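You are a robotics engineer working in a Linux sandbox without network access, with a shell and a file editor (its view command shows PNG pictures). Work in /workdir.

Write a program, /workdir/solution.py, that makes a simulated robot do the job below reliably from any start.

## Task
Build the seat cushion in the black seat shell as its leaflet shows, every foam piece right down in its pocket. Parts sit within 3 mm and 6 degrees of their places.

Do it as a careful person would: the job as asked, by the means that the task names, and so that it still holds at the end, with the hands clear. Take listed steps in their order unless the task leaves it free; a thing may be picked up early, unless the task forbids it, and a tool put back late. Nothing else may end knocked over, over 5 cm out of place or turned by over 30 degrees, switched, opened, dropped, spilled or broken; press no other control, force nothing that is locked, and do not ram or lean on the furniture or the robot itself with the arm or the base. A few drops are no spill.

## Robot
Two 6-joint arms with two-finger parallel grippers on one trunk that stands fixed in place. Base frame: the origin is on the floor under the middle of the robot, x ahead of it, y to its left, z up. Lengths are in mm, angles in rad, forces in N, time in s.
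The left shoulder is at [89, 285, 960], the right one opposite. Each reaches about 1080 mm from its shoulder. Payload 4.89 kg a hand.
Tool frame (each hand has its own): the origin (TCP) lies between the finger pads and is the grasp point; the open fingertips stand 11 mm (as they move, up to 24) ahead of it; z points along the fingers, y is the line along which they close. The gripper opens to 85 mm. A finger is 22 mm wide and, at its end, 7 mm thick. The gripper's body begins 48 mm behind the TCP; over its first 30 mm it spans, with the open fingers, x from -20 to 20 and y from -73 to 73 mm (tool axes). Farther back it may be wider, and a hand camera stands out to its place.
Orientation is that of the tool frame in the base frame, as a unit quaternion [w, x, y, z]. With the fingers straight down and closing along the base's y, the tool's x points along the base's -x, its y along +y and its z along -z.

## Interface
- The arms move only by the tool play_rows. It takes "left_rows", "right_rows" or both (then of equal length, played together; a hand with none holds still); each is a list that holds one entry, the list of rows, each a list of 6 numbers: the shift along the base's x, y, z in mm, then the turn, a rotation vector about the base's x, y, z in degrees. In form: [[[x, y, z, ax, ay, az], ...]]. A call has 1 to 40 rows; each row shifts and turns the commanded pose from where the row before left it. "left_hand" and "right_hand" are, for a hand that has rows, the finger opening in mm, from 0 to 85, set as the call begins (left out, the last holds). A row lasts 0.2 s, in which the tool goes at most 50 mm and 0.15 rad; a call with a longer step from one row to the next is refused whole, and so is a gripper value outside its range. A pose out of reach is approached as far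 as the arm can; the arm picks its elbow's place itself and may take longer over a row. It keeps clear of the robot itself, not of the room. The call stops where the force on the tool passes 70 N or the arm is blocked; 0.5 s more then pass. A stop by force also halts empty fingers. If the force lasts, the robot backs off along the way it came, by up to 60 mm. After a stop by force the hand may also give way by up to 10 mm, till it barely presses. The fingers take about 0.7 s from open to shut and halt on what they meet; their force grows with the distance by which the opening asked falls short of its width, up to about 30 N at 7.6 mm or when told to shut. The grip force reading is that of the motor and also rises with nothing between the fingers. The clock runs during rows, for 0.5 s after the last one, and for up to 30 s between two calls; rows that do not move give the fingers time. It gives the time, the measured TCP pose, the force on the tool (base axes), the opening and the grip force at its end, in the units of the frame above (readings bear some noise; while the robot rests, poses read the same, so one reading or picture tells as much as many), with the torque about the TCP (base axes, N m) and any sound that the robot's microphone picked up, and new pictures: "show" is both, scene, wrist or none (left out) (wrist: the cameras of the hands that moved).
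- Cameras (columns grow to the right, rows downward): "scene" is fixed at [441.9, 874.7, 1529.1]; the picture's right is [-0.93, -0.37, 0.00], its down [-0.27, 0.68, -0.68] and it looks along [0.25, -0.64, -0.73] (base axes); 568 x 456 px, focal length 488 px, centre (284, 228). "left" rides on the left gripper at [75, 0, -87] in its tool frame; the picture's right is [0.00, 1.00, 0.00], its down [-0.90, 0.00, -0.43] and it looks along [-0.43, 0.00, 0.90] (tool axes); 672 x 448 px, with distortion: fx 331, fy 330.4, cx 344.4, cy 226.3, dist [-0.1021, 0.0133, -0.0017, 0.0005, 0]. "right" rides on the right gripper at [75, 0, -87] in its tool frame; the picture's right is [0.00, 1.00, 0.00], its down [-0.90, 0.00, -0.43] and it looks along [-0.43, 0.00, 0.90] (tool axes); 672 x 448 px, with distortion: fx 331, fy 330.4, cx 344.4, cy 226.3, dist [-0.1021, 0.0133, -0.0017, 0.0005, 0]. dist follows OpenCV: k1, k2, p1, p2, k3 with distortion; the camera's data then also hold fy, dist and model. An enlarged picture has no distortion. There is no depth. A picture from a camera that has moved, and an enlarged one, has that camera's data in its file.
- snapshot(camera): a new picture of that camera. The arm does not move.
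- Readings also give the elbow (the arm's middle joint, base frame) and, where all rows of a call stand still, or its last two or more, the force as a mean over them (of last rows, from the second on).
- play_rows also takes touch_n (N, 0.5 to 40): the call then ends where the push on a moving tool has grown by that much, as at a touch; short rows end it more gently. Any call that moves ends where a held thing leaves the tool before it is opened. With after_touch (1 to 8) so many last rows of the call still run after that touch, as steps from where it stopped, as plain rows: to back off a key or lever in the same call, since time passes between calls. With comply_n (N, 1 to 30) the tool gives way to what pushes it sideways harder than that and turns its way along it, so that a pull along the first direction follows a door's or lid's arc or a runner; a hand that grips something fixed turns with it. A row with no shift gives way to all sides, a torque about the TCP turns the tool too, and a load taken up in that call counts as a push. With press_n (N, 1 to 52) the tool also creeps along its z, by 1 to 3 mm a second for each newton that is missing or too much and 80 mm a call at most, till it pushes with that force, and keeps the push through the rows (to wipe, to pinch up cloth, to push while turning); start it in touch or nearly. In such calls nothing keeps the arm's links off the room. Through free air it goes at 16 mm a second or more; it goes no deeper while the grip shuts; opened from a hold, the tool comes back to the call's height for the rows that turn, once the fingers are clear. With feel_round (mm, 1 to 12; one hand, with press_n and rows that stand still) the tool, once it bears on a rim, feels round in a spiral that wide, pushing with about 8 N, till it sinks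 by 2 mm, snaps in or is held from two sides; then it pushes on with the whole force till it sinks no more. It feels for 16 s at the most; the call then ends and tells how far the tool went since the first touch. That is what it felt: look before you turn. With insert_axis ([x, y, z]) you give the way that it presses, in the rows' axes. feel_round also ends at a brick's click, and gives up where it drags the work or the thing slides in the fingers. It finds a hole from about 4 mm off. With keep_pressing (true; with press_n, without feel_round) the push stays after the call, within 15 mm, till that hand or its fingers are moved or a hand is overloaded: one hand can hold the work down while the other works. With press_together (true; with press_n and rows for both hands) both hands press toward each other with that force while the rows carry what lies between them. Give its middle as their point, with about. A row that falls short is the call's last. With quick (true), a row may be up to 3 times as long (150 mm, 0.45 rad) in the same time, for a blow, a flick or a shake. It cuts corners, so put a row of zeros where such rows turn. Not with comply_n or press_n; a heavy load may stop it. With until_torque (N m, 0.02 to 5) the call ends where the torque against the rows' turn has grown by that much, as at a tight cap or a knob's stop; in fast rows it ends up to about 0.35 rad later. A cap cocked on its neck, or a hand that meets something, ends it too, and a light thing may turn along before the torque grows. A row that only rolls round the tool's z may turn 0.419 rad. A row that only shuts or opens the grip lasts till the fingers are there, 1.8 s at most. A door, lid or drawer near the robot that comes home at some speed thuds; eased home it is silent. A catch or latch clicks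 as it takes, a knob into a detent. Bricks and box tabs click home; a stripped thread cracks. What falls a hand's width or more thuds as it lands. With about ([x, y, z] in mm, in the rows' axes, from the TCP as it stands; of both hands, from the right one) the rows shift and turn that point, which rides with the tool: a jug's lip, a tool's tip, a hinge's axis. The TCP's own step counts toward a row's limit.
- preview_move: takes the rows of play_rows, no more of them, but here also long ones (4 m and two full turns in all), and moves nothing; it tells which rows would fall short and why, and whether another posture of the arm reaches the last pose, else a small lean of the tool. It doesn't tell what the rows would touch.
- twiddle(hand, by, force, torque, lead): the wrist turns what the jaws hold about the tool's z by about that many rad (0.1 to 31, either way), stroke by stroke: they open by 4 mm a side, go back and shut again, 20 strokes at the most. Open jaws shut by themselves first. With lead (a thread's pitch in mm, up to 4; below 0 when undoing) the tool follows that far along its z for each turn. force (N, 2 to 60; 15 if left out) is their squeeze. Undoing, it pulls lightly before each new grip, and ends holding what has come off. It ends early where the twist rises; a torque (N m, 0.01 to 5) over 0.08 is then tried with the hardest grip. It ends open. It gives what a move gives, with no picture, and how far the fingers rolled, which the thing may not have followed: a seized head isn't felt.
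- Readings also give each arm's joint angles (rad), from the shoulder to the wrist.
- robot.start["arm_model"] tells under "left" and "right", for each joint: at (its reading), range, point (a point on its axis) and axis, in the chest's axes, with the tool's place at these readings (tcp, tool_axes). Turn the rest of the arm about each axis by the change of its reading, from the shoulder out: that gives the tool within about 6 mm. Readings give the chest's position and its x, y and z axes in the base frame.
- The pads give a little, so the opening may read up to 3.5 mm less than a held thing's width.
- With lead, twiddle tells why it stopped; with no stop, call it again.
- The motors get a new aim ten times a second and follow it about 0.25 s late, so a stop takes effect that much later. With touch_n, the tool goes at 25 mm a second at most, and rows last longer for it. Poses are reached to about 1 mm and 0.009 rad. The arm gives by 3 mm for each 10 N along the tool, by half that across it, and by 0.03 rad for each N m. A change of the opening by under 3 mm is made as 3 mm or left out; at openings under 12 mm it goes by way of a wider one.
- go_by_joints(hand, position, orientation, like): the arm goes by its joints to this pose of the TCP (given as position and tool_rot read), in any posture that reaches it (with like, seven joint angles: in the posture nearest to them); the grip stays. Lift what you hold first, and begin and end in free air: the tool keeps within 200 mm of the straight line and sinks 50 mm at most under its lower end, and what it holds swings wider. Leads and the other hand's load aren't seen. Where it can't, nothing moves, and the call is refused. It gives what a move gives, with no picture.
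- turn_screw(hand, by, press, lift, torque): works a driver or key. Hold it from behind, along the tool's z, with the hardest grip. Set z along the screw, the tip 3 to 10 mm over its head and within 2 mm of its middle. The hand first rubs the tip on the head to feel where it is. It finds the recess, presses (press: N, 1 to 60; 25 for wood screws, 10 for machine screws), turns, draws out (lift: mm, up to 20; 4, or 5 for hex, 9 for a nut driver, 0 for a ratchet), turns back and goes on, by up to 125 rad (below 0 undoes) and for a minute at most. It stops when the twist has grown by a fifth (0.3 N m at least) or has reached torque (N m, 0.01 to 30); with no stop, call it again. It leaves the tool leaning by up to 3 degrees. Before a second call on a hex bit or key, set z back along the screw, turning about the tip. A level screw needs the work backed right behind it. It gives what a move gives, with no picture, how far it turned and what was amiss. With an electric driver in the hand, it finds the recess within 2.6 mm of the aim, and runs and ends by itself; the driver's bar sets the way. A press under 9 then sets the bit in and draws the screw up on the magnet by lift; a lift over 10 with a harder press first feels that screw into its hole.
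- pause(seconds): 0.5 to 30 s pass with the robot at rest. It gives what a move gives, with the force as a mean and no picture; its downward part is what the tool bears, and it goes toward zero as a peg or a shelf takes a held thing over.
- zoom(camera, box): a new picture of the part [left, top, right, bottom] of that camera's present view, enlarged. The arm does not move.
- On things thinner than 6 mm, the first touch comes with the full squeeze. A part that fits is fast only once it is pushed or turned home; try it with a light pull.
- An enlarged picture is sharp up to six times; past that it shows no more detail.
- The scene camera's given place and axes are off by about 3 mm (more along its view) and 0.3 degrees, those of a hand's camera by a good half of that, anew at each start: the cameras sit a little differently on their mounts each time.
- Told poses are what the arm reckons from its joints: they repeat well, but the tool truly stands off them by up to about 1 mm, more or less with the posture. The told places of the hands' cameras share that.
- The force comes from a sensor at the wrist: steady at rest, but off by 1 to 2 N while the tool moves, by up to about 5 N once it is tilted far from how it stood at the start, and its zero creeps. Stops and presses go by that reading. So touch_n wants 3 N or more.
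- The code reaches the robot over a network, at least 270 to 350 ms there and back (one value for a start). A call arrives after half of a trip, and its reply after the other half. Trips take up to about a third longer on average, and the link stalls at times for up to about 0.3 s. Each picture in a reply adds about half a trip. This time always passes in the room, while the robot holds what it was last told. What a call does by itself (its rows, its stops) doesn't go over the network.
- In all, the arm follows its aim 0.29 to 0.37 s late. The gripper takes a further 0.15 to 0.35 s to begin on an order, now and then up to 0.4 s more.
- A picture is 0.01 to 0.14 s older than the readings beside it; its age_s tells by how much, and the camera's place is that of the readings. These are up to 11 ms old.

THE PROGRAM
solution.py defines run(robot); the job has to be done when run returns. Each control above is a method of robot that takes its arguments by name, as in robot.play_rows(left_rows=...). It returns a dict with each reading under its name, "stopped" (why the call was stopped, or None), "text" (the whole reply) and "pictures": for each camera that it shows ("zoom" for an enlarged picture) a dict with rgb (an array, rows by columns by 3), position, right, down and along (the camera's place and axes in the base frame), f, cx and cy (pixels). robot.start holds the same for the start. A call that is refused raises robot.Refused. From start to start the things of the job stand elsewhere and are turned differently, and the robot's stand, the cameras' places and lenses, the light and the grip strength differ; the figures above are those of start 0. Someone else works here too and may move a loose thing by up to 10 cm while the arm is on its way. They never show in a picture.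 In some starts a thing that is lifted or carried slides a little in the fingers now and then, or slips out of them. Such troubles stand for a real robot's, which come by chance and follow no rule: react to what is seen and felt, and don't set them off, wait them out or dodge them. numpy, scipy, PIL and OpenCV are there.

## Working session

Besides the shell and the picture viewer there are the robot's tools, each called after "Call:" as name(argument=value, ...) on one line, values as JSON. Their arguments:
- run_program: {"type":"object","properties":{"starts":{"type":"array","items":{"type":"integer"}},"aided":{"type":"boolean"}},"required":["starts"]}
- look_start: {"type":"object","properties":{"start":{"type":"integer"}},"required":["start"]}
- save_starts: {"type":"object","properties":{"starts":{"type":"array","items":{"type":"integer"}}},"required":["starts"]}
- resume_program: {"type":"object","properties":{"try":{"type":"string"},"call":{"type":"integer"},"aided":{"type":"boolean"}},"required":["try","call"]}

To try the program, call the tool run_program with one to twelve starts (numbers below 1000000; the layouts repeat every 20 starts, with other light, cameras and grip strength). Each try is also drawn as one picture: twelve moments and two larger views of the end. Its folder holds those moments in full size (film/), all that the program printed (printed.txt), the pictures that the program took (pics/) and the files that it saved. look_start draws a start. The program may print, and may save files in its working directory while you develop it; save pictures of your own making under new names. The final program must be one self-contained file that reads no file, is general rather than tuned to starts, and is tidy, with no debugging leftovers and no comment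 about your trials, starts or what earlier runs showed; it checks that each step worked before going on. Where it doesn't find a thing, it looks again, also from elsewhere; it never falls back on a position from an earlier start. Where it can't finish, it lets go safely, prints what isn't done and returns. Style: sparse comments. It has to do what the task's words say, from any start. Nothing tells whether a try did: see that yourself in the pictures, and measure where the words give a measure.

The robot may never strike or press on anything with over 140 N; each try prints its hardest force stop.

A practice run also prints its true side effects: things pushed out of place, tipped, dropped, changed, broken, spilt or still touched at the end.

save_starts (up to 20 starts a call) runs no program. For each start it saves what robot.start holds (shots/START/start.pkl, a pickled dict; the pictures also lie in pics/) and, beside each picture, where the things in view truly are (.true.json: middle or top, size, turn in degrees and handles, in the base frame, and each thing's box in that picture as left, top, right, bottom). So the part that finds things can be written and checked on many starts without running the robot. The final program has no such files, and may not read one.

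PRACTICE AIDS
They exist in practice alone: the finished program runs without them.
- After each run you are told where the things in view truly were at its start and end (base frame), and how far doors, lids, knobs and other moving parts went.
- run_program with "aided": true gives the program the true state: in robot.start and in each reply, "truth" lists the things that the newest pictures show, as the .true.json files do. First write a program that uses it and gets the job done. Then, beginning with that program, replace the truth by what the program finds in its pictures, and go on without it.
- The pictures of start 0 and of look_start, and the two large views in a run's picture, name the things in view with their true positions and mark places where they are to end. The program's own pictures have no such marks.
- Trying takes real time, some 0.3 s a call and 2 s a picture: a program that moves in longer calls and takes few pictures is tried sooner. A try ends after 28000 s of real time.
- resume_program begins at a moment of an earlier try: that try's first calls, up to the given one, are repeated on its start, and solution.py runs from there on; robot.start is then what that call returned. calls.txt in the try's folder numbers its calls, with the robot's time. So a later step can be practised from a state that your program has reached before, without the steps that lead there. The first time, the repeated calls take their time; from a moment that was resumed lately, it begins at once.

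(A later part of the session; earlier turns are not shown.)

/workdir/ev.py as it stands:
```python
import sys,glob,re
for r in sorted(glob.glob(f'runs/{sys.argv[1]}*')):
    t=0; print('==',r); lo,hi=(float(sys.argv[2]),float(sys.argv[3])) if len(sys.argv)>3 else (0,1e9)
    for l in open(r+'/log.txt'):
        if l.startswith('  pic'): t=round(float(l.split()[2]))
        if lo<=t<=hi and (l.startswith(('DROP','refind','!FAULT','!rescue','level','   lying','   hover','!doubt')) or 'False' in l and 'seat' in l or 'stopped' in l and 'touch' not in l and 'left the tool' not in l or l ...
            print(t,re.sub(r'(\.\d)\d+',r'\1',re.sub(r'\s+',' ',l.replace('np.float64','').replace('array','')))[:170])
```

```bash
cd /workdir && head -30 runs/011_start162/log.txt | cut -c1-200; python ev.py 011_start169; python ev.py 011_start178;  python ev.py 011_start165
```

```text
shell [576. 160. 740.  -0.  -0. -90.] 1.58 [846.   183.   740.    -0.27  30.5    0.98]
  pic left 6.7 find_work [556. 160. 970.   0.   0.]
close [574.85 158.97 743.15  -0.06   0.   -89.89] 0.98 425
   stopped: stopped in row 14 (left hand): touch [595.7  187.6  780.7    0.     0.11] 0.0 [0.1 1.  0.7]
level 743.15 751.19 [0.1 1.  0.7]
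  pic left 22.3 observe [ 504.85  398.97 1011.19    0.      0.  ]
  pic left 25.7 observe [ 704.85  398.97 1011.19    0.      0.  ]
  pic left 29.3 observe [ 704.85  158.97 1011.19    0.      0.  ]
  pic left 33.0 observe [ 704.85  -81.03 1011.19    0.      0.  ]
  pic left 36.5 observe [ 504.85  -81.03 1011.19    0.      0.  ]
  pic left 39.8 observe [ 444.85  158.97 1011.19    0.      0.  ]
loose [('blue', [499.0, 546.0], 390), ('yellow', [710.0, 510.0], 380), ('blue', [727.0, 409.0], 368), ('grey', [835.0, -113.0], 412), ('green', [699.0, -82.0], 362), ('grey', [512.0, -178.0], 377), ('
plan blue cell ('left', array([444.44, 444.67, 795.19,  28.8 ,   0.  ]), True, np.float64(1.73))
  pic left 43.9 observe [444.44 444.67 885.19  28.8    0.  ]
  pic left 50.0 pick [445.88 443.34 795.19  28.97   0.  ]
   low [ 0.7   0.24 -0.27  0.    0.   -0.01] 1.0 144
   shut 26.0 25.4
  pic left 59.9 insert [653.8  246.13 902.78   0.11   0.  ]
   load [-1.12 -0.23 -0.43 -0.13  0.01  0.48] 1.0 86 w 26.0
   shell [-0.19 -2.22  0.1   0.06 -0.06 -0.26] 0.39 111 [0.43 0.14 0.6 ]
  pic left 63.0 observe [ 544.85  158.97 1041.19    0.      0.  ]
refind [574.85 158.97 751.19   0.     0.   -89.89] [571.2  151.5  751.66  -0.02  -0.04 -90.13] 0.38 81
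refind [570.   130.   751.19  -0.    -0.   -90.  ] [571.09 128.98 752.01  -0.03  -0.04 -90.15] 0.97 195
  pic left 67.0 insert [651.55 215.89 903.26  -0.63   0.01]
   load [-0.99 -0.6  -0.31 -0.21 -0.    0.24] 1.0 86 w 26.0
   shell [ 0.01  1.23  0.02 -0.13 -0.18 -0.07] 0.98 282 [0.1  0.1  0.21]
  pic left 73.1 insert [652.78 216.13 818.65  -0.45  -0.  ]
   load [-1.18 -0.66 -0.25 -0.16 -0.17  0.24] 1.0 87 w 26.0
   shell [-0.12 -0.07  0.19  0.06 -0.05  0.13] 0.98 174 [0.1  0.11 0.2 ]
   stopped: stopped in row 10 (left hand): touch [653.   215.9  802.4   -0.23  -0.46] 26.0 [0.5 0.3 0.2]
== runs/011_start169
7 level 743.3 751.0 [-0.1 -0.5 1.5] 
51 !FAULT drop blue 0.7 15 
51 DROPPED blue cell [691.5 272.0 907.7 -5.4 14.6] 
76  lying blue [774.6 340.8 789.9] [ 775.0 342.2 800.8 -6.5 -179.8 -0.1] lean 179.8 1.0 312 0.9 
76  lying grey [879.8 280.1 777.9] [893.0 307.6 755.0 5.3 1.7 92.7] lean 5.0 0.5 106 0.5 
76  lying grey [878.7 208.6 778.3] [872.1 213.9 770.7 46.2 36.6 95.7] lean 51.7 0.5 97 0.5 
76 !rescue blue lean 179.8 ('left', ([771.1, 342.5, 798.4, -4.1, 40. ]), 1, 52, 82) 
88  hover [-6.8 0.9 -4.2] 1.0 156 
132  lying blue [616.0 364.6 780.3] [638.0 365.1 778.5 78.8 -77.7 -62.6] lean 102.4 0.9 385 0.9 
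132  lying grey [525.9 258.8 774.5] [508.7 246.7 786.0 40.0 97.2 31.2] lean 103.2 0.2 112 0.7 
132  lying grey [739.1 562.1 859.1 ] [729.9 610.6 867.0 155.3 -26.3 46.3] lean 143.7 0.1 50 0.5 
132 !rescue blue lean 102.4 ('right', ([596.4, 364.6, 790.9, 0.6, 30. ]), 0, 36, 66) 
145  hover [-0.2 2.8 -7.8] 1.0 131 
206 refind [622.1 175.6 751.0 0. 0. -89. ] [617.4 181.0 751.0 0. 0. -86.8] 0.0 8 
206 refind [576. 142. 751.0 -0. -0. -90. ] [575.8 145.2 751.5 -0.0 -0.0 -88.2] 0.9 188 
564 !FAULT drop green 0.3 0 
564 DROPPED green cell [519.6 361.8 904. 15.9 0. ] 
588  lying green [568.8 437.9 778.2] [570.5 438.8 750.3 -0.4 0.2 7.9] lean 0.5 0.9 289 0.9 
588  lying grey [639.3 556.8 863.2 ] [609.3 571.0 864.7 13.3 133.4 18.4] lean 132.8 0.1 40 0.5 
588  lying grey [384.7 543.9 851.2] [418.8 542.5 870.8 -88.1 -48.3 118.0] lean 78.5 0.5 78 0.5 
588 !rescue grey lean 78.5 None 
603  lying grey [529.4 717.8 804.0] [481.1 743.4 880.3 156.2 -28.4 25.9] lean 153.4 0.1 44 0.5 
603  lying grey [505.9 704.8 826.7] [472.2 677.2 850.3 -54.5 -7.7 -16.8] lean 54.9 0.2 45 0.5 
656 !FAULT drop green 0.5 19 
656 DROPPED green cell [650.5 3.3 916.0 16.2 19.3] 
682  lying green [809.7 147.4 777.9] [798.4 156.0 772.1 -70.0 88.1 -72.1] lean 101.5 0.9 226 0.9 
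682  lying grey [ 808.5 -185.5 821.5] [ 837.6 -217.6 755.5 5.4 -17.1 -143.5] lean 13.6 0.6 132 0.8 
682 !rescue green lean 101.5 ('left', ([836.8 , 147.0, 778.5, -13.1, 0. ]), 1, 36, 66) 
694  hover [-0.7 -2.5 6.5] 1.0 141 
738  lying green [719.7 423.9 779.4] [699.5 435.5 778.9 -57.5 101.1 -83.0] lean 101.0 0.9 423 0.9 
738 !rescue grey lean 13.6 None 
761  lying grey [893.8 -31.6 794.2 ] [900.4 2.7 755.3 -8.0 -19.5 92.3] lean 18.9 0.5 195 0.5 
761  lying grey [ 833.1 -220.9 796.2] [ 837.1 -218.2 748.7 0.1 -1.1 -144.6] lean 0.8 0.8 370 0.9 
761 !rescue green lean 101.0 ('left', ([733.8, 415.3, 778.9, 149.5, 40. ]), 0, 36, 66) 
777  hover [10.2 -3.1 -4.2] 0.9 134 
858 !FAULT drop grey 0.3 17 
858 DROPPED hip guide [658.7 24.9 947.5 1.9 17.1 ] 
885  lying grey [768.7 -3.3 789.1] [732.4 3.9 805.5 124.8 -11.5 118.8] lean 92.8 0.8 347 0.8 
885 !rescue grey lean 92.8 ('right', ([741.8 , 2.1, 829.8 , 169.4, 20. ]), 0, 24, 54) 
911  hover [ 5.1 0.6 -1.0] 0.9 103 
911  stopped: fell short [678.1 167.8 936.5 71.7 -10.8] 23.9 [ 0.7 -0.1 1. ] 
911  stopped: fell short [676.5 167.2 938.6 71.2 -10.8] 23.9 [0.9 0. 0.4] 
911  stopped: fell short [677. 165.4 938.4 69.8 -10.9] 23.9 [0.3 0.9 0.9] 
911  stopped: fell short [677. 164.2 937.5 68.4 -11.2 ] 23.9 [0.5 0.8 0.2] 
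911  stopped: fell short [677.3 163.3 936.7 67.6 -11.2] 23.9 [1.1 1.2 0.6] 
911  stopped: fell short [677.2 163.5 937.5 66.6 -11.0] 23.9 [2. 0.1 1. ] 
911  stopped: fell short [676.3 163.3 936.1 66.1 -11.3] 23.9 [1.3 0.8 0.8] 
911  stopped: fell short [675.6 163.7 936.3 65.0 -11.3] 23.9 [0.7 0.8 0.9] 
911  stopped: fell short [673.4 164.9 935.7 64.1 -11.4] 23.9 [0.5 0.2 0. ] 
911  stopped: fell short [671.7 166.5 935.4 63.1 -11.3] 23.9 [0.4 0.4 0. ] 
1005  lying grey [ 722.5 -183.5 811.0] [ 764.2 -181.7 804.2 0.6 -92.4 0.3] lean 92.4 0.9 446 0.9 
== runs/011_start178
7 level 742.6 740.1 [1. 0.8 1.2] 
85 !FAULT drop yellow 0.4 27 
85 DROPPED yellow cell [681.1 305.5 898.3 9.6 26.5 ] 
111  lying yellow [731.7 273.8 767.1] [718.1 261.5 768.0 45.4 117.5 90.1] lean 105.1 0.9 356 0.9 
111 !rescue yellow lean 105.1 None 
125  lying yellow [731.0 274.7 767.9] [717.9 261.4 768.6 -99.6 38.2 -28.8] lean 105.0 0.9 387 0.9 
125 !rescue yellow lean 105.0 ('left', ([740.0, 286.2, 780.9 , 48.2, 0. ]), 1, 36, 46) 
132  hover [-1.4 -1.0 0.1] 1.0 133 
174  lying yellow [735.7 41.8 768.3] [721.1 32.1 768.1 60.4 104.2 81.0] lean 104.7 0.9 381 0.9 
174 !rescue yellow lean 104.7 ('left', ([749.8, 49.1 , 780.5, 30.4, 0. ]), 1, 36, 66) 
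181  hover [-0.7 -0.5 -0.1] 0.9 131 
181 DROPPED yellow cell [765.4 318.4 886.6 -59.9 -4.2] 
212  lying yellow [774.8 297.8 770.3 ] [789.2 284.6 767.9 -98.5 -40.8 30.7] lean 104.7 0.9 366 0.9 
212 !rescue yellow lean 104.7 ('left', ([765.7, 308.6, 767.6, -45.3, 40. ]), 0, 36, 66) 
218  hover [ 0.2 -0.8 1.5] 0.9 135 
332 !FAULT drop blue 0.4 0 
332 DROPPED blue cell [561. 320.8 891.7 14.3 0. ] 
358  lying blue [551.3 309.8 772.6] [551.1 310.1 756.5 0.2 -0.2 21.4] lean 0.3 0.9 320 0.9 
358 !rescue blue lean 0.3 ('left', ([551.0, 309.9, 799.5, 21.4, 0. ]), 0, 36, 66) 
368  hover [-1.2 -0.7 1.1] 0.9 92 
632 !FAULT drop blue 0.3 32 
632 DROPPED blue cell [533.4 457.1 898.3 -8. 31.6] 
658  lying blue [638.1 462.6 763.2] [631.1 480.8 768.2 101.3 22.9 18.1] lean 103.3 1.0 286 0.9 
658 !rescue blue lean 103.3 ('left', ([646.6, 448.4, 776.2, 115.5, 40. ]), 0, 36, 66) 
667  hover [-1.5 -3.3 0.7] 1.0 145 
788 !FAULT drop green 0.6 13 
788 DROPPED green cell [603.0 285.0 897.2 -3.8 13.4] 
815  lying green [625.7 311.6 795.2 ] [ 633.6 313.2 807.0 114.6 -22.6 -114.8] lean 89.8 0.9 325 0.9 
815 !rescue green lean 89.8 ('left', ([586.1, 313.0, 825.5, 0.3, 20. ]), 0, 36, 66) 
822  hover [-0.6 -0.0 0.6] 0.9 94 
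900 !FAULT drop grey 0.2 -23 
900 DROPPED hip guide [542.2 129.6 939.0 6.1 -22.9] 
924  lying grey [728.6 133.2 844.8] [701.1 117.4 875.0 -99.7 73.4 -6.5] lean 123.7 0.3 84 0.6 
924  lying grey [726.5 184.5 844.9] [710.7 181.3 867.7 101.8 89.4 23.9] lean 133.3 0.3 71 0.6 
1039  lying grey [834.6 140.1 783.6] [845.7 195.5 828.2 50.3 107.1 -85.2] lean 101.7 0.2 129 0.4 
1039  lying grey [837.5 220.1 803.5] [795.4 202.6 863.5 -63.6 63.1 -72.3] lean 82.1 0.2 188 0.5 
1056  lying grey [832.1 191.1 811.9] [787.9 223.1 866.4 -72.6 57.0 -85.7] lean 81.5 0.1 107 0.5 
1056  lying grey [836.5 138.4 788.7] [853.8 106.3 819.5 -90.8 -21.2 -20.9 ] lean 92.5 0.1 85 0.4 
1070  lying grey [889.3 742.2 771.5] [871.0 774.0 834.2 42.3 110.4 -88.8] lean 100.4 0.1 60 0.6 
1070  lying grey [876.9 726.8 808.3] [870.8 682.5 840.9 -38.5 -52.6 -37.2] lean 63.9 0.1 45 0.6 
1086  lying grey [837.9 174.7 826.2] [799.8 193.2 862.3 48.9 38.9 89.0] lean 55.7 0.1 117 0.5 
1086  lying grey [859.8 383.4 835.5] [829.7 371.6 846.3 6.3 69. -69.9 ] lean 64.4 0.1 58 0.6 
1160  lying grey [840.2 212.5 821.4] [811.4 239.5 857.9 -48.4 32.5 -88.8] lean 52.1 0.1 120 0.5 
1160  lying grey [835.8 279.3 837.5] [805.1 298.3 874.7 54.5 59.1 74.0] lean 73.7 0.2 189 0.6 
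1175  lying grey [888.4 739.2 772.6 ] [866.3 758.3 862.7 19.2 143.3 -65.6] lean 127.0 0.1 66 0.6 
1175  lying grey [869.1 723.6 823.1] [820.6 757.5 895.8 120.6 -26.9 42.1] lean 118.6 0.0 53 0.6 
1188  lying grey [828.1 753.4 818.2] [765.8 771.3 888.5 122.8 -13.9 28.6] lean 121.3 0.1 69 0.7 
1188  lying grey [654.9 854.0 839.3] [ 681.7 800.9 914.1 -154.7 -16.8 35.3 ] lean 147.3 0.1 124 0.7 
1203  lying grey [875.2 740.1 802.9] [829.9 772.2 870.3 107.2 -36.5 59.9] lean 105.2 0.1 57 0.6 
1203  lying grey [844.2 731.3 838.4] [ 860.9 711.8 920.8 -60.5 -120.2 15.0] lean 133.7 0.1 62 0.6 
== runs/011_start165
7 level 739.4 740.4 [0.1 0.2 0.1] 
197 !FAULT drop green 0.6 0 
197 DROPPED green cell [448.3 86.1 892.7 -4.5 0. ] 
220  lying green [398.6 98.9 773.2] [ 410.6 85.6 786.9 -104.5 -50.4 25.0] lean 114.5 0.9 430 0.9 
220 !rescue green lean 114.5 ('right', ([386.8, 108.6, 784.4, -42.0, 40. ]), 0, 36, 66) 
234  hover [-1.7 -0.3 -0.8] 0.9 159 
470 !FAULT drop blue 0.6 0 
470 DROPPED blue cell [405.3 252.2 891.9 10.8 0. ] 
494  lying blue [387.0 278.7 766.4] [387.8 276.7 743.5 -7.1 6.2 98.9] lean 8.3 0.9 302 0.9 
494 !rescue blue lean 8.3 ('left', ([387.3, 280.3, 786.3, 9.1, 0. ]), 0, 36, 66) 
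501  hover [-0.3 -0.1 -0.1] 0.9 90 
614 !FAULT drop green 0.4 39 
614 DROPPED green cell [630.7 -81.6 899.4 -0.4 38.9] 
640  lying green [622.2 -78.7 767.6] [623.1 -78.8 739.6 0.0 -0.0 176.1] lean 0.0 1.0 311 0.9 
685 !FAULT drop grey 0.7 15 
685 DROPPED hip guide [530.2 161.8 934.7 3.4 14.6] 
712  lying grey [630.2 77.6 765.3] [593.0 78.6 752.0 69.2 72.6 70.9] lean 91.6 0.6 287 0.6 
712 !rescue grey lean 91.6 None 
727  lying grey [722.6 -1.1 769.0] [724.4 40.6 741.3 -11.3 -20.4 89.3] lean 21.0 0.4 161 0.4 
727  lying grey [628.3 70.4 766.1] [593.5 79.3 751.6 -72.7 69.2 -66.2] lean 92.7 0.8 486 0.7 
727 !rescue grey lean 92.7 None 
744  lying grey [721.1 0.4 768.9] [ 702.1 32.1 803.8 -115.7 118.9 -21.5] lean 160.5 0.3 175 0.4 
744  lying grey [628.5 70.7 766.2 ] [593.5 79.3 752.1 -72.6 69.8 -65.5] lean 93.2 0.8 468 0.7 
744 !rescue grey lean 93.2 None 
760  lying grey [721.3 0.3 768.7] [724.5 30.5 741.1 14.4 -17.6 -90.6] lean 20.4 0.4 154 0.4 
760  lying grey [628.3 70.7 766.1] [593.5 79.1 751.6 -72.2 69.6 -65.6] lean 92.8 0.8 476 0.7 
760 !rescue grey lean 92.8 None 
777  lying grey [721.1 0.6 768.8] [717.1 22.0 782.8 119.6 120.2 21.0] lean 163.2 0.3 169 0.4 
777  lying grey [630.3 71.4 765.7] [593.5 79.5 751.6 -72.6 69.3 -66.0] lean 92.8 0.8 470 0.7 
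777 !rescue grey lean 92.8 None 
793  lying grey [721.2 0.2 768.9] [ 701.1 31.7 805.5 -115.8 120.1 -23.6] lean 160.2 0.3 170 0.4 
793  lying grey [628.3 70.8 766.2 ] [593.3 79.2 751.9 70.4 73.1 70.0] lean 92.8 0.8 480 0.7 
793 !rescue grey lean 92.8 None 
809  lying grey [721.3 -0.0 768.9] [723.8 42.6 742.4 21.7 -9.9 -87.9] lean 21.5 0.4 164 0.4 
809  lying grey [630.1 71.5 765.7] [593.3 79.2 751.7 -72.2 69.5 -65.7] lean 92.7 0.8 480 0.7 
809 !rescue grey lean 92.7 None 
825  lying grey [721.4 -0.0 768.9] [724.0 42.1 741.8 21.3 -10.3 -88.1] lean 21.4 0.4 170 0.4 
825  lying grey [628.2 70.7 766.1] [593.5 79.4 751.7 70.4 73.5 69.6] lean 93.2 0.8 472 0.7 
825 !rescue grey lean 93.2 None 
841  lying grey [721.3 -0.0 768.8] [701. 30.6 805.8 117.4 112.7 15.7] lean 160.2 0.3 171 0.4 
841  lying grey [630.1 71.5 765.7] [593.4 79.3 751.4 69.7 73.2 69.8] lean 92.6 0.8 477 0.7 
841 !rescue grey lean 92.6 None 
857  lying grey [721.2 0.4 768.7 ] [718.1 26.5 781.3 120.0 119.0 18.2] lean 164.2 0.3 173 0.4 
857  lying grey [628.3 70.7 766.0] [593.5 79.1 751.8 -72.5 70.1 -65.2] lean 93.4 0.8 484 0.7 
857 !rescue grey lean 93.4 None 
873  lying grey [721.3 0.1 768.9] [717.2 15.0 782.1 119.3 122.6 24.0] lean 162.4 0.3 178 0.4 
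873  lying grey [628.4 70.7 766.1] [593.6 79.3 751.5 -72.6 69.4 -65.9] lean 92.8 0.8 477 0.7 
873 !rescue grey lean 92.8 None 
890  lying grey [721.4 -0.2 768.8] [ 700.6 30.9 818.4 -117.5 118.4 -12.8] lean 164.6 0.3 190 0.4 
890  lying grey [628.4 70.8 766.1] [593.6 79.2 751.4 -72.4 69.5 -65.8] lean 92.8 0.8 484 0.7 
890 !rescue grey lean 92.8 None 
905  lying grey [721.4 -0.3 768.8] [ 701.7 32.8 804.4 -115.9 120.7 -24.1] lean 160.3 0.3 173 0.4 
905  lying grey [628.3 70.7 766.1] [593.5 79.2 751.5 -72.6 69.7 -65.7 ] lean 93.1 0.8 476 0.7 
905 !rescue grey lean 93.1 None 
921  lying grey [721.3 -0.1 768.8] [717.4 23.5 781.9 119.8 119.2 19.4] lean 163.5 0.3 170 0.4 
921  lying grey [628.2 70.8 766.0] [593.3 79.2 751.7 -72.5 69.7 -65.5] lean 93.0 0.8 476 0.7 
921 !rescue grey lean 93.0 None 
936  lying grey [721.4 -0.1 768.8] [740.2 21.5 708.5 -12.0 -13.2 88.5] lean 16.1 0.3 139 0.4 
936  lying grey [628.3 70.7 766.1] [593.5 79.3 751.5 -72.8 69.1 -66.3 ] lean 92.8 0.8 487 0.7 
936 !rescue grey lean 92.8 None 
951  lying grey [721.5 -0.0 768.9] [ 700.8 27.8 818.0 -117.6 118.6 -12.9] lean 164.7 0.3 185 0.4 
951  lying grey [630.3 71.6 765.7] [593.6 79.3 751.7 70.5 73.3 69.9] lean 93.1 0.8 476 0.7 
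951 !rescue grey lean 93.1 None 
967  lying grey [721.6 -0.2 768.8] [717.9 31.8 781.7 120.1 117.5 16.6] lean 164.1 0.3 165 0.4 
967  lying grey [628.3 70.7 766.1] [593.4 79.3 751.6 -72.5 69.4 -66.0] lean 92.7 0.8 479 0.7 
967 !rescue grey lean 92.7 None 
982  lying grey [721.4 -0.1 768.9] [ 700.5 30.6 818.6 -118.0 121.5 -17.2] lean 164.8 0.3 186 0.4 
982  lying grey [630.2 71.5 765.7] [593.5 79.3 751.5 -72.6 69.3 -66.0] lean 92.8 0.8 478 0.7 
982 !rescue grey lean 92.8 None 
996  lying grey [721.3 -0.1 768.8] [ 701.4 31.2 804.9 -115.7 119.4 -22.0] lean 160.5 0.3 169 0.4 
996  lying grey [628.3 70.8 766.2] [593.4 79.7 751.3 -73.1 68.5 -66.9] lean 92.4 0.8 469 0.7 
996 !rescue grey lean 92.4 None 
1010  lying grey [721.3 0.0 768.8] [740.4 21.5 708.4 -11.8 -13.7 88.6] lean 16.3 0.3 141 0.4 
1010  lying grey [628.2 70.9 766.1] [593.4 79.2 751.4 -72.6 69.2 -66.1] lean 92.7 0.8 489 0.7 
1010 !rescue grey lean 92.7 None 
1025  lying grey [721.5 -0.1 768.9] [717.7 25.8 781.7 119.7 119.6 19.7] lean 163.6 0.3 167 0.4 
1025  lying grey [630.2 71.6 765.6] [593.5 79.3 751.4 -72.6 69.7 -65.7] lean 93.1 0.8 487 0.7 
1025 !rescue grey lean 93.1 None 
1039  lying grey [721.2 -0.1 768.8] [716.8 22.8 782.6 119.6 119.5 20.3 ] lean 163.2 0.3 170 0.4 
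1039  lying grey [628.2 70.8 766.1] [593.3 79.2 751.3 69.9 73.0 70.0] lean 92.5 0.8 476 0.7 
1039 !rescue grey lean 92.5 None 
1053  lying grey [721.2 0.3 768.8 ] [716.7 14.8 782.9 119.5 123.2 25.3] lean 162.0 0.3 171 0.4 
1053  lying grey [628.2 70.7 766.1] [593.4 79.2 751.6 -72.2 69.6 -65.5] lean 92.9 0.8 476 0.7 
1053 !rescue grey lean 92.9 None 
1068  lying grey [722.6 -0.9 769.0] [739.9 15.3 709.3 10.4 -15.2 -91.8] lean 16.5 0.4 150 0.4 
1068  lying grey [628.4 70.7 766.1] [593.5 79.7 751.5 -73.3 68.7 -66.7] lean 92.7 0.8 480 0.7 
```

```bash
cd /workdir && python ev.py 011_start171; python ev.py 011_start175
```

```text
== runs/011_start171
8 level 741.6 740.3 [-0.1 -0.9 0.7] 
292 !FAULT drop blue 0.4 -58 
292 DROPPED blue cell [466.0 337.2 898.6 -17.9 -57.6] 
320  lying blue [505.4 410.3 768.9] [500.5 432.2 767.1 90.3 -68.8 72.8] lean 102.0 0.9 384 0.9 
320 !rescue blue lean 102.0 ('left', ([512.2, 389.1, 784.8, 105.2, 30. ]), 0, 36, 66) 
329  hover [2.5 2.8 0.9] 0.9 130 
603 !FAULT drop grey 0.4 -28 
603 DROPPED hip guide [544.9 190.8 940.6 -17.5 -28.4] 
631  lying grey [496.4 225.1 801.4] [477.3 189.8 814.1 1.1 134.5 118.3] lean 97.3 0.9 535 0.9 
631 !rescue grey lean 97.3 ('left', ([444.3 , 231.1, 811.8, -1.1 , -50. ]), 1, 82, 85) 
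642  hover [1. 0.5 1.5 ] 1.0 104 
664  lying grey [478.0 226.5 796.6] [477.6 189.6 814.7 1.4 135.4 117.8] lean 97.9 0.8 581 0.9 
664 !rescue grey lean 97.9 ('left', ([453.7, 230.7, 815.7 , -0.9, -60. ]), 1, 82, 85) 
675  hover [1.6 0.7 0.9] 0.9 100 
697  lying grey [480.2 225.0 802.8] [477.5 189.4 815.2 -98.0 0.9 -0.4] lean 98.0 0.8 573 0.9 
697 !rescue grey lean 98.0 ('left', ([453.5, 230.4, 816.0, -0.8, -60. ]), 1, 82, 85) 
709  hover [1.6 1.0 0.7] 0.9 98 
731  lying grey [469.5 225.8 806.5] [477.7 189.7 815.0 -98.1 0.9 -0.7 ] lean 98.1 0.8 584 0.9 
731 !rescue grey lean 98.1 ('left', ([453.8, 230.7, 815.8, -1.0, -60. ]), 1, 82, 85) 
742  hover [1.9 0.8 1.0] 1.0 97 
764  lying grey [469.7 225.8 806.3] [477.7 189.6 814.8 -98.0 1. -0.4] lean 98.0 0.8 583 0.9 
764 !rescue grey lean 98.0 ('left', ([453.8, 230.5, 815.7, -0.9 , -60. ]), 1, 82, 85) 
776  hover [1.6 0.9 1.1] 0.9 98 
798  lying grey [469.5 225.8 806.5] [477.5 189.7 815.4 -98.2 1.1 -0.3] lean 98.2 0.9 618 0.9 
798 !rescue grey lean 98.2 ('left', ([453.6, 230.6, 816.1, -0.8, -60. ]), 1, 82, 85) 
810  hover [1.6 0.8 0.6] 0.9 96 
832  lying grey [470.0 225.9 803.9] [477.3 189.5 814.7 1.2 135.4 117.9] lean 97.9 0.9 600 0.9 
832 !rescue grey lean 97.9 ('left', ([453.3, 230.5, 815.6, -0.8, -60. ]), 1, 82, 85) 
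842  hover [1.5 0.9 1.1 ] 0.9 99 
865  lying grey [469.9 225.9 804.1] [477.1 189.7 815.6 -98.4 1.3 -0.7] lean 98.4 0.8 559 0.9 
865 !rescue grey lean 98.4 ('left', ([453.4, 230.8 , 816.1, -1.2, -60. ]), 1, 82, 85) 
876  hover [1.7 0.4 0.9] 0.9 98 
898  lying grey [482.9 224.4 802.4] [477.9 189.3 815.2 1.7 135.6 117.3] lean 98.2 0.8 577 0.9 
898 !rescue grey lean 98.2 ('left', ([454.2, 230.4, 815.9, -1.2, -60. ]), 1, 82, 85) 
909  hover [1.4 0.7 0.8] 0.9 98 
931  lying grey [470.3 225.5 806.4] [477.7 189.4 815.4 -98.4 1.6 -1.0] lean 98.4 0.8 548 0.9 
931 !rescue grey lean 98.4 ('left', ([454.3, 230.7 , 816. , -1.6, -60. ]), 1, 82, 85) 
941  hover [1.4 0.7 1.0] 0.9 99 
963  lying grey [471.0 225.8 804.1] [478.8 189.5 815. -97.9 0.8 -0.6] lean 97.9 0.9 606 0.9 
963 !rescue grey lean 97.9 ('right', ([445.6, 230.6, 812.2, -0.9, -50. ]), 2, 82, 85) 
975  hover [2.9 4.5 0.7] 0.9 95 
996  lying grey [476.6 234.0 805.4 ] [482.1 194.4 814.3 0.7 134.5 119.0] lean 96.9 0.9 599 0.9 
996 !rescue grey lean 96.9 ('left', ([501.1, 234.9, 813.1, -0.5, -60. ]), 1, 82, 85) 
1011  hover [-1.7 -4.0 0.6] 1.0 134 
1040  lying grey [430.8 334.2 773.6] [443.0 374.2 762.0 82.3 -37.2 -18.8] lean 89.8 0.8 398 0.9 
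1040 !rescue grey lean 89.8 ('left', ([429.5, 333.3, 763.7, 143.6, 20. ]), 1, 82, 85) 
1052  hover [1.5 4.0 0.3] 0.7 151 
1102  lying grey [535.5 506.9 807.5] [534.9 465.3 796.0 -71.6 71.4 67.9] lean 93.0 0.9 585 0.8 
1102 !rescue grey lean 93.0 ('left', ([534.8 , 517.8, 807.6, -89.8, 40. ]), 0, 22, 52) 
1117  hover [-1.7 2.2 -0.7] 0.9 145 
1200 !FAULT drop grey 0.9 0 
1200 DROPPED hip guide [527.4 100.0 924.8 2.2 0. ] 
1225  lying grey [582.4 69.0 789.7] [578.3 56.2 756.6 -22.0 -2.6 -9.6] lean 22.2 0.8 396 0.9 
1225 !rescue grey lean 22.2 ('left', ([560.1, 75.1, 800.5, -10.7 , 0. ]), 0, 22, 32) 
1236  hover [-0.1 0.5 -0.4 ] 0.9 125 
1254  lying grey [574.8 69.0 783.6] [577.4 53.1 756.9 -3.0 35.4 165.1] lean 24.2 0.9 473 0.9 
1254 !rescue grey lean 24.2 ('left', ([554.3 , 75.0, 813.4, -12.3, 40. ]), 0, 22, 52) 
1266  hover [ 1.1 0.1 -0.5] 0.8 141 
1286  lying grey [577.1 68.6 784.0] [577.4 52.8 757.3 -24.3 -2.0 -10.9] lean 24.3 0.9 485 0.9 
1286 !rescue grey lean 24.3 ('right', ([554.3, 74.8, 813.8 , -12.1, 40. ]), 0, 22, 52) 
1303  hover [6.3 4.0 0.1 ] 0.8 140 
1324  lying grey [586.8 70.8 781.1] [580.7 57.8 757.8 -3.1 36.0 165.6] lean 24.5 0.9 482 0.9 
1324 !rescue grey lean 24.5 ('right', ([563.1, 78.5, 801.1, -11.6, 0. ]), 0, 22, 32) 
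1335  hover [ 0.3 -0.2 -1.2 ] 0.9 123 
1354  lying grey [588.0 69.6 780.4] [580.9 57.8 757.0 -3.2 35.9 165.6] lean 24.4 0.9 487 0.9 
1354 !rescue grey lean 24.4 ('right', ([572.4, 76.6 , 814.1, -11.6, -10. ]), 0, 22, 32) 
1365  hover [-0.1 -0.3 -0.4] 0.9 116 
1384  lying grey [588.1 69.8 780.0] [580.4 57.9 757.1 -3.0 36.3 165.7] lean 24.7 0.9 488 0.9 
1384 !rescue grey lean 24.7 ('right', ([585.6, 74.0, 815.4, -11.5, 20. ]), 0, 22, 32) 
1396  hover [ 0.3 -0.5 0.3] 0.9 156 
1416  lying grey [587.1 69.9 779.9] [579.7 57.8 757.2 -3.1 36.7 165.8] lean 24.9 0.9 485 0.9 
1416 !rescue grey lean 24.9 ('left', ([571.2, 76.8, 814.2, -11.3, -10. ]), 0, 22, 32) 
1434  hover [-3.5 -4.7 0.3 ] 0.9 108 
1453  lying grey [572.8 69.6 785.0] [576.7 52.6 757.4 -25.3 -2.1 -10.4] lean 25.4 0.9 470 0.9 
1453 !rescue grey lean 25.4 ('left', ([581.9, 69.1, 815.5, -11.7, 20. ]), 0, 22, 32) 
1464  hover [-0.8 0.5 0.0] 0.9 167 
1484  lying grey [577.0 69.4 783.5] [576.9 52.6 757.6 -25.4 -2.0 -10.3] lean 25.4 0.9 477 0.9 
1484 !rescue grey lean 25.4 ('left', ([583.7, 68.9, 818.4, -11.6 , -30. ]), 0, 22, 32) 
1496  hover [-0.3 0.1 0.3] 0.9 109 
1516  lying grey [576.9 69.3 783.6] [577.1 52.7 757.9 -25.3 -2.1 -10.4] lean 25.4 0.9 463 0.9 
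1516 !rescue grey lean 25.4 ('left', ([596.0, 66.4, 818.8, -11.7 , 40. ]), 0, 22, 40) 
1529  hover [-0.7 0.9 -0.8] 1.0 129 
1549  lying grey [577.1 69.4 783.7] [577.1 52.8 757.9 -3.2 37.2 165.4] lean 25.3 0.9 455 0.9 
1549 !rescue grey lean 25.3 ('left', ([607.2, 64.1, 811.9, -11.7, -30. ]), 0, 22, 40) 
1561  hover [-0.4 0.0 0.4] 0.9 127 
1580  lying grey [576.9 69.4 783.6] [576.8 52.5 758.2 -3.0 38.1 165.4] lean 25.9 0.9 472 0.9 
1580 !rescue grey lean 25.9 ('right', ([595.8 , 66.6, 819. , -11.5, 40. ]), 0, 22, 40) 
1598  hover [3.6 4.1 0.0] 0.9 131 
1619  lying grey [585.5 71.5 780.6] [579.5 57.7 757.2 -25.4 -2.1 -10.0] lean 25.4 0.9 491 0.9 
1619 !rescue grey lean 25.4 ('right', ([586.3, 73.9, 818.0, -11.2, -30. ]), 0, 22, 32) 
1631  hover [-0.7 -0.2 -0.7] 0.9 109 
1651  lying grey [586.8 70.2 780.0] [579.5 57.7 757.2 -3.2 36.9 165.9] lean 25.1 0.9 488 0.9 
1651 !rescue grey lean 25.1 ('right', ([609.5, 69.2, 811.3, -11.2, -30. ]), 0, 22, 40) 
1664  hover [-0.4 -0.5 -0.6] 1.0 128 
1684  lying grey [586.3 69.7 780.2] [579.2 57.8 757.2 -3.2 36.3 165.8] lean 24.7 0.9 484 0.9 
1684 !rescue grey lean 24.7 ('right', ([630.3, 50.4, 781.9, -11.4 , -30. ]), 0, 24, 54) 
1696  hover [-0.8 -0.1 -0.7] 0.9 135 
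1715  lying grey [586.3 70.1 780.0] [578.9 57.7 757.2 -3.2 36.7 165.9] lean 25.0 0.9 486 0.9 
1715 !rescue grey lean 25.0 ('left', ([630.1, 50.5, 781.9, -11.2, -30. ]), 0, 24, 54) 
1733  hover [-4.0 -4.5 0.2] 0.9 137 
1752  lying grey [571.6 69.7 785.4] [575.5 52.5 758.3 -3.1 37.7 165.7] lean 25.6 0.9 470 0.9 
1752 !rescue grey lean 25.6 ('left', ([561.0, 73.2, 810.9, -11.3, 10. ]), 0, 22, 32) 
1763  hover [-0.8 0.4 -0.2 ] 0.9 134 
1782  lying grey [575.4 69.4 783.4] [574.9 52.5 758.1 -25.7 -2.0 -10.1] lean 25.8 0.9 490 0.9 
1782 !rescue grey lean 25.8 ('left', ([560.5, 73.3, 810.7, -11.3, 10. ]), 0, 22, 32) 
1794  hover [-1.0 0.3 -0.2] 0.9 134 
1812  lying grey [574.7 69.5 783.3] [574.4 52.4 758.1 -2.9 38.3 165.7] lean 26.0 0.9 467 0.9 
1812 !rescue grey lean 26.0 ('left', ([566.0, 72.1, 814.8, -11.1, -10. ]), 0, 22, 32) 
1824  hover [-0.5 0.2 0.0] 0.9 117 
1843  lying grey [574.7 69.6 783.5] [574.7 52.6 757.9 -3.0 38.0 165.8] lean 25.8 0.9 442 0.9 
1843 !rescue grey lean 25.8 ('right', ([560.2, 73.4, 810.5, -11.1, 10. ]), 0, 22, 32) 
1860  hover [ 3.6 4.6 -1.0] 0.9 128 
1879  lying grey [583.2 70.6 778.1] [577.8 57.6 757.2 -3.0 37.5 166.2] lean 25.4 0.9 473 0.9 
1879 !rescue grey lean 25.4 ('right', ([569.4, 76.8, 814.1, -10.7, -10. ]), 0, 22, 32) 
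1892  hover [-0.2 -0.1 -0.5] 1.0 118 
1911  lying grey [588.2 69.8 778.8] [577.9 57.6 757.1 -25.5 -2.0 -9.6] lean 25.5 0.9 482 0.9 
1911 !rescue grey lean 25.5 ('right', ([563.3, 78.1, 809.8, 169.1, -10. ]), 0, 22, 32) 
1928  hover [-2.9 -1.3 -0.4] 0.9 122 
1952  lying grey [588.4 69.8 779.2] [578.3 57.7 757.3 -3.0 37.3 166.3 ] lean 25.3 0.9 488 0.9 
1952 !rescue grey lean 25.3 ('right', ([571.9, 76.4, 819.0, -10.7, -30. ]), 0, 22, 52) 
1964  hover [-0.4 -0.5 -0.9] 1.0 131 
1984  lying grey [589.1 70.3 778.8] [579.1 57.2 757.1 -3.0 38.8 166.3] lean 26.2 0.9 494 0.9 
== runs/011_start175
8 level 740.4 740.1 [ 0. -0.2 0.5] 
89 !FAULT drop yellow 0.3 28 
89 DROPPED yellow cell [589.4 182.9 897.9 5.3 28.0] 
114  lying yellow [652.9 186.4 777.5] [ 650.9 187.2 791.1 -104.5 146. -0.8] lean 179.2 0.9 317 0.9 
114  lying grey [775.0 268.2 845.0] [817.3 279.9 810.4 52.4 -11.6 -63.9] lean 50.7 0.5 64 0.7 
114  lying grey [780.5 117.7 855.8] [754.7 122.4 890.1 85.6 127.8 80.2] lean 124.5 0.6 67 0.8 
114 !rescue yellow lean 179.2 ('left', ([651.0, 187.2, 784.1, -18.8, 40. ]), 1, 52, 82) 
129  hover [-0.3 -0.2 0.1] 1.0 57 
184  lying yellow [496.5 258.2 770.1 ] [ 513.5 249.4 767.9 60.7 -104.0 -80.7] lean 104.8 0.9 334 0.9 
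184 !rescue grey lean 124.5 ('left', ([767.5, 156.0, 872.2, -40.8, 40. ]), 1, 82, 85) 
193  hover [11.5 8.2 10.9 ] 0.1 27 
208  lying grey [899.2 211.8 775.8] [876.9 228.9 777.3 30.4 17.2 102.4 ] lean 30.3 0.2 72 0.5 
208  lying grey [917.4 52.6 768.3 ] [ 888.6 55.5 810.9 -115.4 93.7 -1.6] lean 148.6 0.3 175 0.5 
208 !rescue yellow lean 104.8 ('left', ([484.8 , 266.1, 780.3, -30.0, 0. ]), 1, 36, 66) 
218  hover [ 0.5 -1.0 -0.6] 0.8 109 
259  lying yellow [481. 73.6 769.7] [ 497.4 82.7 768.2 -59.7 -104.8 79.8] lean 105.2 0.9 350 0.9 
259 !rescue yellow lean 105.2 ('left', ([463.6, 62.9, 768.4, 30.4, 0. ]), 1, 36, 66) 
266  hover [-0.0 -0.1 -0.5] 0.8 110 
308  lying yellow [489.9 -38.4 769.6] [ 506.1 -47.3 768.2 -27.0 -102.2 -21.6] lean 104.8 0.9 348 0.9 
308 !rescue yellow lean 104.8 ('left', ([477.3, -30.6, 780.6, -30.0, 0. ]), 1, 36, 66) 
315  hover [ 0.3 -0.3 -0.5] 0.8 107 
355  lying yellow [479.4 73.7 769.2 ] [ 496.2 82.5 768.0 -59.6 -104.8 79.7] lean 105.2 0.9 347 0.9 
355 !rescue yellow lean 105.2 ('left', ([467.5, 65.7, 780.2, 30.4, 0. ]), 1, 36, 66) 
362  hover [ 0.0 0.1 -0.5] 0.8 115 
402  lying yellow [489.2 -37.5 769.5] [505.7 -28.6 768.2 125.7 34.2 -96.3] lean 105.2 0.9 346 0.9 
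402 !rescue yellow lean 105.2 ('left', ([471.7, -48.3, 768.4, 30.2 , 0. ]), 1, 36, 66) 
408  hover [ 0.1 0.1 -0.8] 0.8 112 
449  lying yellow [489.6 74.1 769.1] [506.0 65.2 767.9 -93.8 -54.0 40.8] lean 104.8 0.9 359 0.9 
449 !rescue yellow lean 104.8 ('left', ([477.4, 82.1, 780.3, -30.5, 0. ]), 1, 36, 66) 
457  hover [ 0.4 -0.6 -0.4] 0.8 110 
498  lying yellow [490. -36.8 769.5] [506.6 -27.8 768.2 125.7 33.8 -96.1 ] lean 105.2 0.8 343 0.9 
498 !rescue yellow lean 105.2 ('left', ([477.8, -44.5, 780.4, 30.1 , 0. ]), 1, 36, 66) 
505  hover [-0.2 0.3 -1.1] 0.8 115 
546  lying yellow [508.5 52.7 769.3] [ 524.9 43.7 767.7 -125.2 32.7 95.8] lean 104.8 0.9 355 0.9 
546 !rescue yellow lean 104.8 ('right', ([494.3 , 61.5, 774.6, -30.0, 30. ]), 0, 36, 66) 
558  hover [ 0.2 -3.4 -0.2] 0.9 125 
938 !FAULT drop green 0.8 31 
938 DROPPED green cell [587.9 146.1 899.4 -2.5 31.4] 
963  lying green [588.9 78.9 773.1] [616.2 83.4 786.6 -80.6 -97.6 60.4] lean 116.1 0.9 330 0.9 
963 !rescue green lean 116.1 ('left', ([577.9, 76.2, 784.0, 10.6, 10. ]), 1, 36, 66) 
971  hover [-0.3 -0.1 0.1] 0.9 82 
1018  lying green [680.7 -79.0 767.0] [704.8 -78.9 765.7 -80.8 -75.5 65.4] lean 101.6 0.7 299 0.9 
1018 !rescue green lean 101.6 ('right', ([661.3, -78.4, 770.0, -1.0, 40. ]), 0, 36, 66) 
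1025  hover [-0.0 -1.0 3.3] 0.9 134 
1145 !FAULT askew grey 
1169  seat grey [ 0.8 5.3 0.0 3.4 -0.5 -0.9] 0.4 48 False 
1172  seat grey [ 0.3 5.2 1.2 3.4 0.3 -0.6] 0.5 58 False 
1177  seat grey [ 0.1 2.7 0.4 1.8 -0.1 -0.3] 0.0 10 False 
1181 refind [629.3 161.4 740.1 -0. -0. -90.0] [629.9 161.6 740.8 0.1 0.0 -89.9] 0.8 686 
1194  lying grey [690.7 277.3 788.8] [680.6 298.5 752.4 23.9 0.2 -0.9] lean 23.9 0.9 476 0.9 
1194 !rescue grey lean 23.9 ('left', ([678.2, 281.9, 811.4, -1.0, 40. ]), 0, 22, 52) 
1203  hover [-1.7 1.1 1.6] 0.9 140 
1222  lying grey [687.8 279.5 786.9] [680.4 304.7 755.1 0.3 -45.4 173.4] lean 29.3 0.9 480 0.9 
1222 !rescue grey lean 29.3 ('right', ([678.0, 284.6, 812.3, -0.8, 40. ]), 0, 22, 52) 
1238  hover [ 0.9 -2.7 0.2] 0.9 148 
1263  lying grey [690.5 280.1 785.5] [679.9 305.3 755.4 0.4 -46.5 172.8] lean 30.1 0.9 483 0.9 
1263 !rescue grey lean 30.1 ('left', ([686.0, 284.6, 811.6, -1.2, -50. ]), 0, 22, 52) 
1273  hover [ 0.0 0.0 -0.1] 1.0 101 
1292  lying grey [690.7 280.3 785.2] [680.4 305.7 755.8 30.7 0.2 -0.6] lean 30.7 0.9 488 0.9 
1292 !rescue grey lean 30.7 ('left', ([678.0, 284.8, 812.5, -0.7, 40. ]), 0, 22, 52) 
1302  hover [ 0.4 -0.2 -0.5] 0.9 148 
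1322  lying grey [686.3 279.1 790.8] [680.2 305.7 755.4 0.7 -46.9 172.2] lean 30.5 0.9 491 0.9 
1322 !rescue grey lean 30.5 ('right', ([677.8, 285.0, 812.2, -1.8, 40. ]), 0, 22, 52) 
1336  hover [ 0.7 -2.7 0.4] 0.9 149 
1361  lying grey [690.4 280.5 785.0] [679.8 306.2 755.5 31.0 0.3 -1.0] lean 31.0 0.9 494 0.9 
1361 !rescue grey lean 31.0 ('right', ([677.4, 285.1, 812.1, 178.7, -40. ]), 0, 22, 52) 
1378  hover [-0.4 0.3 0.1] 0.9 123 
1403  lying grey [693.9 280.7 783.4] [679.8 306.3 755.7 0.6 -48.4 172.1] lean 31.4 0.9 492 0.9 
1403 !rescue grey lean 31.4 ('left', ([685.9, 284.7, 811.4, -1.4, -50. ]), 0, 22, 52) 
1413  hover [-0.2 0.1 0.0] 1.0 101 
1433  lying grey [690.1 281.2 783.8 ] [679.7 306.8 756.1 0.4 -49.5 172.3] lean 32.0 0.9 492 0.9 
1433 !rescue grey lean 32.0 ('left', ([677.4 , 285.1, 812.3, -0.8, 40. ]), 0, 22, 52) 
1443  hover [ 0.4 -0.3 -0.3] 1.0 149 
1462  lying grey [693.3 281.3 783.0] [679.7 307.3 756.3 0.2 -50.8 172.1] lean 32.9 0.9 500 0.9 
1462 !rescue grey lean 32.9 ('right', ([677.3, 285.1, 812.2, -0.6, 40. ]), 0, 22, 52) 
1478  hover [ 1.0 -2.9 0.3] 0.9 147 
1503  lying grey [693.0 281.3 782.7] [679.6 308.0 756.8 0.2 -52.6 171.6] lean 34.0 0.9 508 0.9 
1503 !rescue grey lean 34.0 ('right', ([677.3, 285.0, 812.3, 179.4, -40. ]), 0, 22, 52) 
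1520  hover [-0.6 0.2 -0.1] 0.9 126 
1546  lying grey [690.4 280.4 783.8] [680.0 305.1 755.1 0.9 -46.4 171.5] lean 30.3 0.9 500 0.9 
1546 !rescue grey lean 30.3 ('left', ([686.1, 284.2, 811.2, -2.7, -50. ]), 0, 22, 52) 
1556  hover [-0.1 0.0 -0.0] 1.0 101 
1576  lying grey [690.3 280.6 785.1] [680.7 298.4 751.8 0.5 -37.3 175.0] lean 24.1 0.5 286 0.9 
1576 !rescue grey lean 24.1 ('right', ([668.9, 281.8, 816.8, 178.8, -60. ]), 0, 22, 52) 
1593  hover [-3.5 7.0 8.7] 0.9 89 
1619  lying grey [685.0 280.2 787.8] [680.4 306.3 755.5 0.4 -48.1 172.3] lean 31.2 0.9 487 0.9 
1619 !rescue grey lean 31.2 ('left', ([678.0, 285.1, 812.1, -1.3, 40. ]), 0, 22, 52) 
1629  hover [ 0.3 -0.2 -0.1] 0.9 149 
1649  lying grey [690.3 280.7 784.7] [679.6 306.8 755.9 0.4 -48.9 172.4 ] lean 31.7 0.9 496 0.9 
1649 !rescue grey lean 31.7 ('right', ([677.3, 285.3, 812.3, -0.9, 40. ]), 0, 22, 52) 
1665  hover [ 0.6 -2.8 0.6] 0.9 150 
1690  lying grey [690.0 281.5 783.8] [679.6 307.4 756.3 0.6 -49.7 171.8] lean 32.3 0.9 500 0.9 
1690 !rescue grey lean 32.3 ('right', ([677.3, 285.5, 812.4, 178.6, -40. ]), 0, 22, 52) 
1707  hover [-0.4 0.1 0.2] 0.9 120 
1732  lying grey [690.1 281.4 783.7] [679.8 307.6 756.3 32.6 0.4 -1.4] lean 32.6 0.9 500 0.9 
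1732 !rescue grey lean 32.6 ('left', ([685.9, 285.3, 811.6, -1.7, -50. ]), 0, 22, 52) 
1743  hover [-0.1 0.0 -0.2] 0.9 100 
1763  lying grey [690.0 281.7 783.6] [679.7 307.8 756.5 0.5 -50.4 171.6] lean 32.7 0.9 496 0.9 
1763 !rescue grey lean 32.7 ('left', ([677.4, 285.7 , 812.4, -1.3, 40. ]), 0, 22, 52) 
1774  hover [ 0.8 -0.3 -0.3] 1.0 151 
1793  lying grey [687.0 281.7 783.6] [679.8 307.7 756.4 1.6 -50.2 169.6] lean 32.9 0.9 501 0.9 
1793 !rescue grey lean 32.9 ('right', ([681.3, 285.3, 812.4, -3.8, 30. ]), 0, 22, 52) 
1809  hover [ 0.5 -2.9 0.2] 0.9 159 
1834  lying grey [690.2 281.7 783.0] [680.0 308.3 757.0 1.3 -51.5 169.7] lean 33.7 0.9 508 0.9 
1834 !rescue grey lean 33.7 ('right', ([681.5 , 285.5, 812.7, 176.7, -30. ]), 0, 22, 52) 
1850  hover [-0.5 0.6 -0.2] 0.9 133 
1876  lying grey [690.2 281.7 783.1] [680.1 308.3 757.1 1.4 -51.3 169.2] lean 33.7 0.9 504 0.9 
1876 !rescue grey lean 33.7 ('left', ([686.2, 285.1, 811.9, -3.9 , -50. ]), 0, 22, 52) 
1886  hover [-0.3 0.0 -0.0] 0.9 101 
1906  lying grey [690.2 281.7 783.5] [680.0 308.3 757.0 1.4 -51.4 169.7] lean 33.7 0.9 499 0.9 
1906 !rescue grey lean 33.7 ('left', ([681.5 , 285.5, 812.7, -3.3, 30. ]), 0, 22, 52) 
1917  hover [ 0.1 -0.1 -0.0] 0.9 155 
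1936  lying grey [690.2 281.5 782.9] [680.0 307.8 756.7 1.5 -50.7 169.6 ] lean 33.3 0.9 501 0.9 
1936 !rescue grey lean 33.3 ('right', ([681.5, 285.1, 812.5, -3.7, 30. ]), 0, 22, 52) 
1952  hover [ 0.1 -2.9 0.4] 0.9 153 
1976  lying grey [687.1 281.7 783.8] [679.6 308.5 757.2 1.5 -51.9 169.2] lean 34.1 0.9 502 0.9 
1976 !rescue grey lean 34.1 ('right', ([681.0, 285.5 , 812.8 , 176.1, -30. ]), 0, 22, 52) 
1993  hover [-0.4 0.6 -0.3] 0.9 135 
2019  lying grey [687.3 281.8 783.7] [679.8 308.5 757.0 1.5 -51.7 169.2] lean 34.0 0.9 507 0.9 
```

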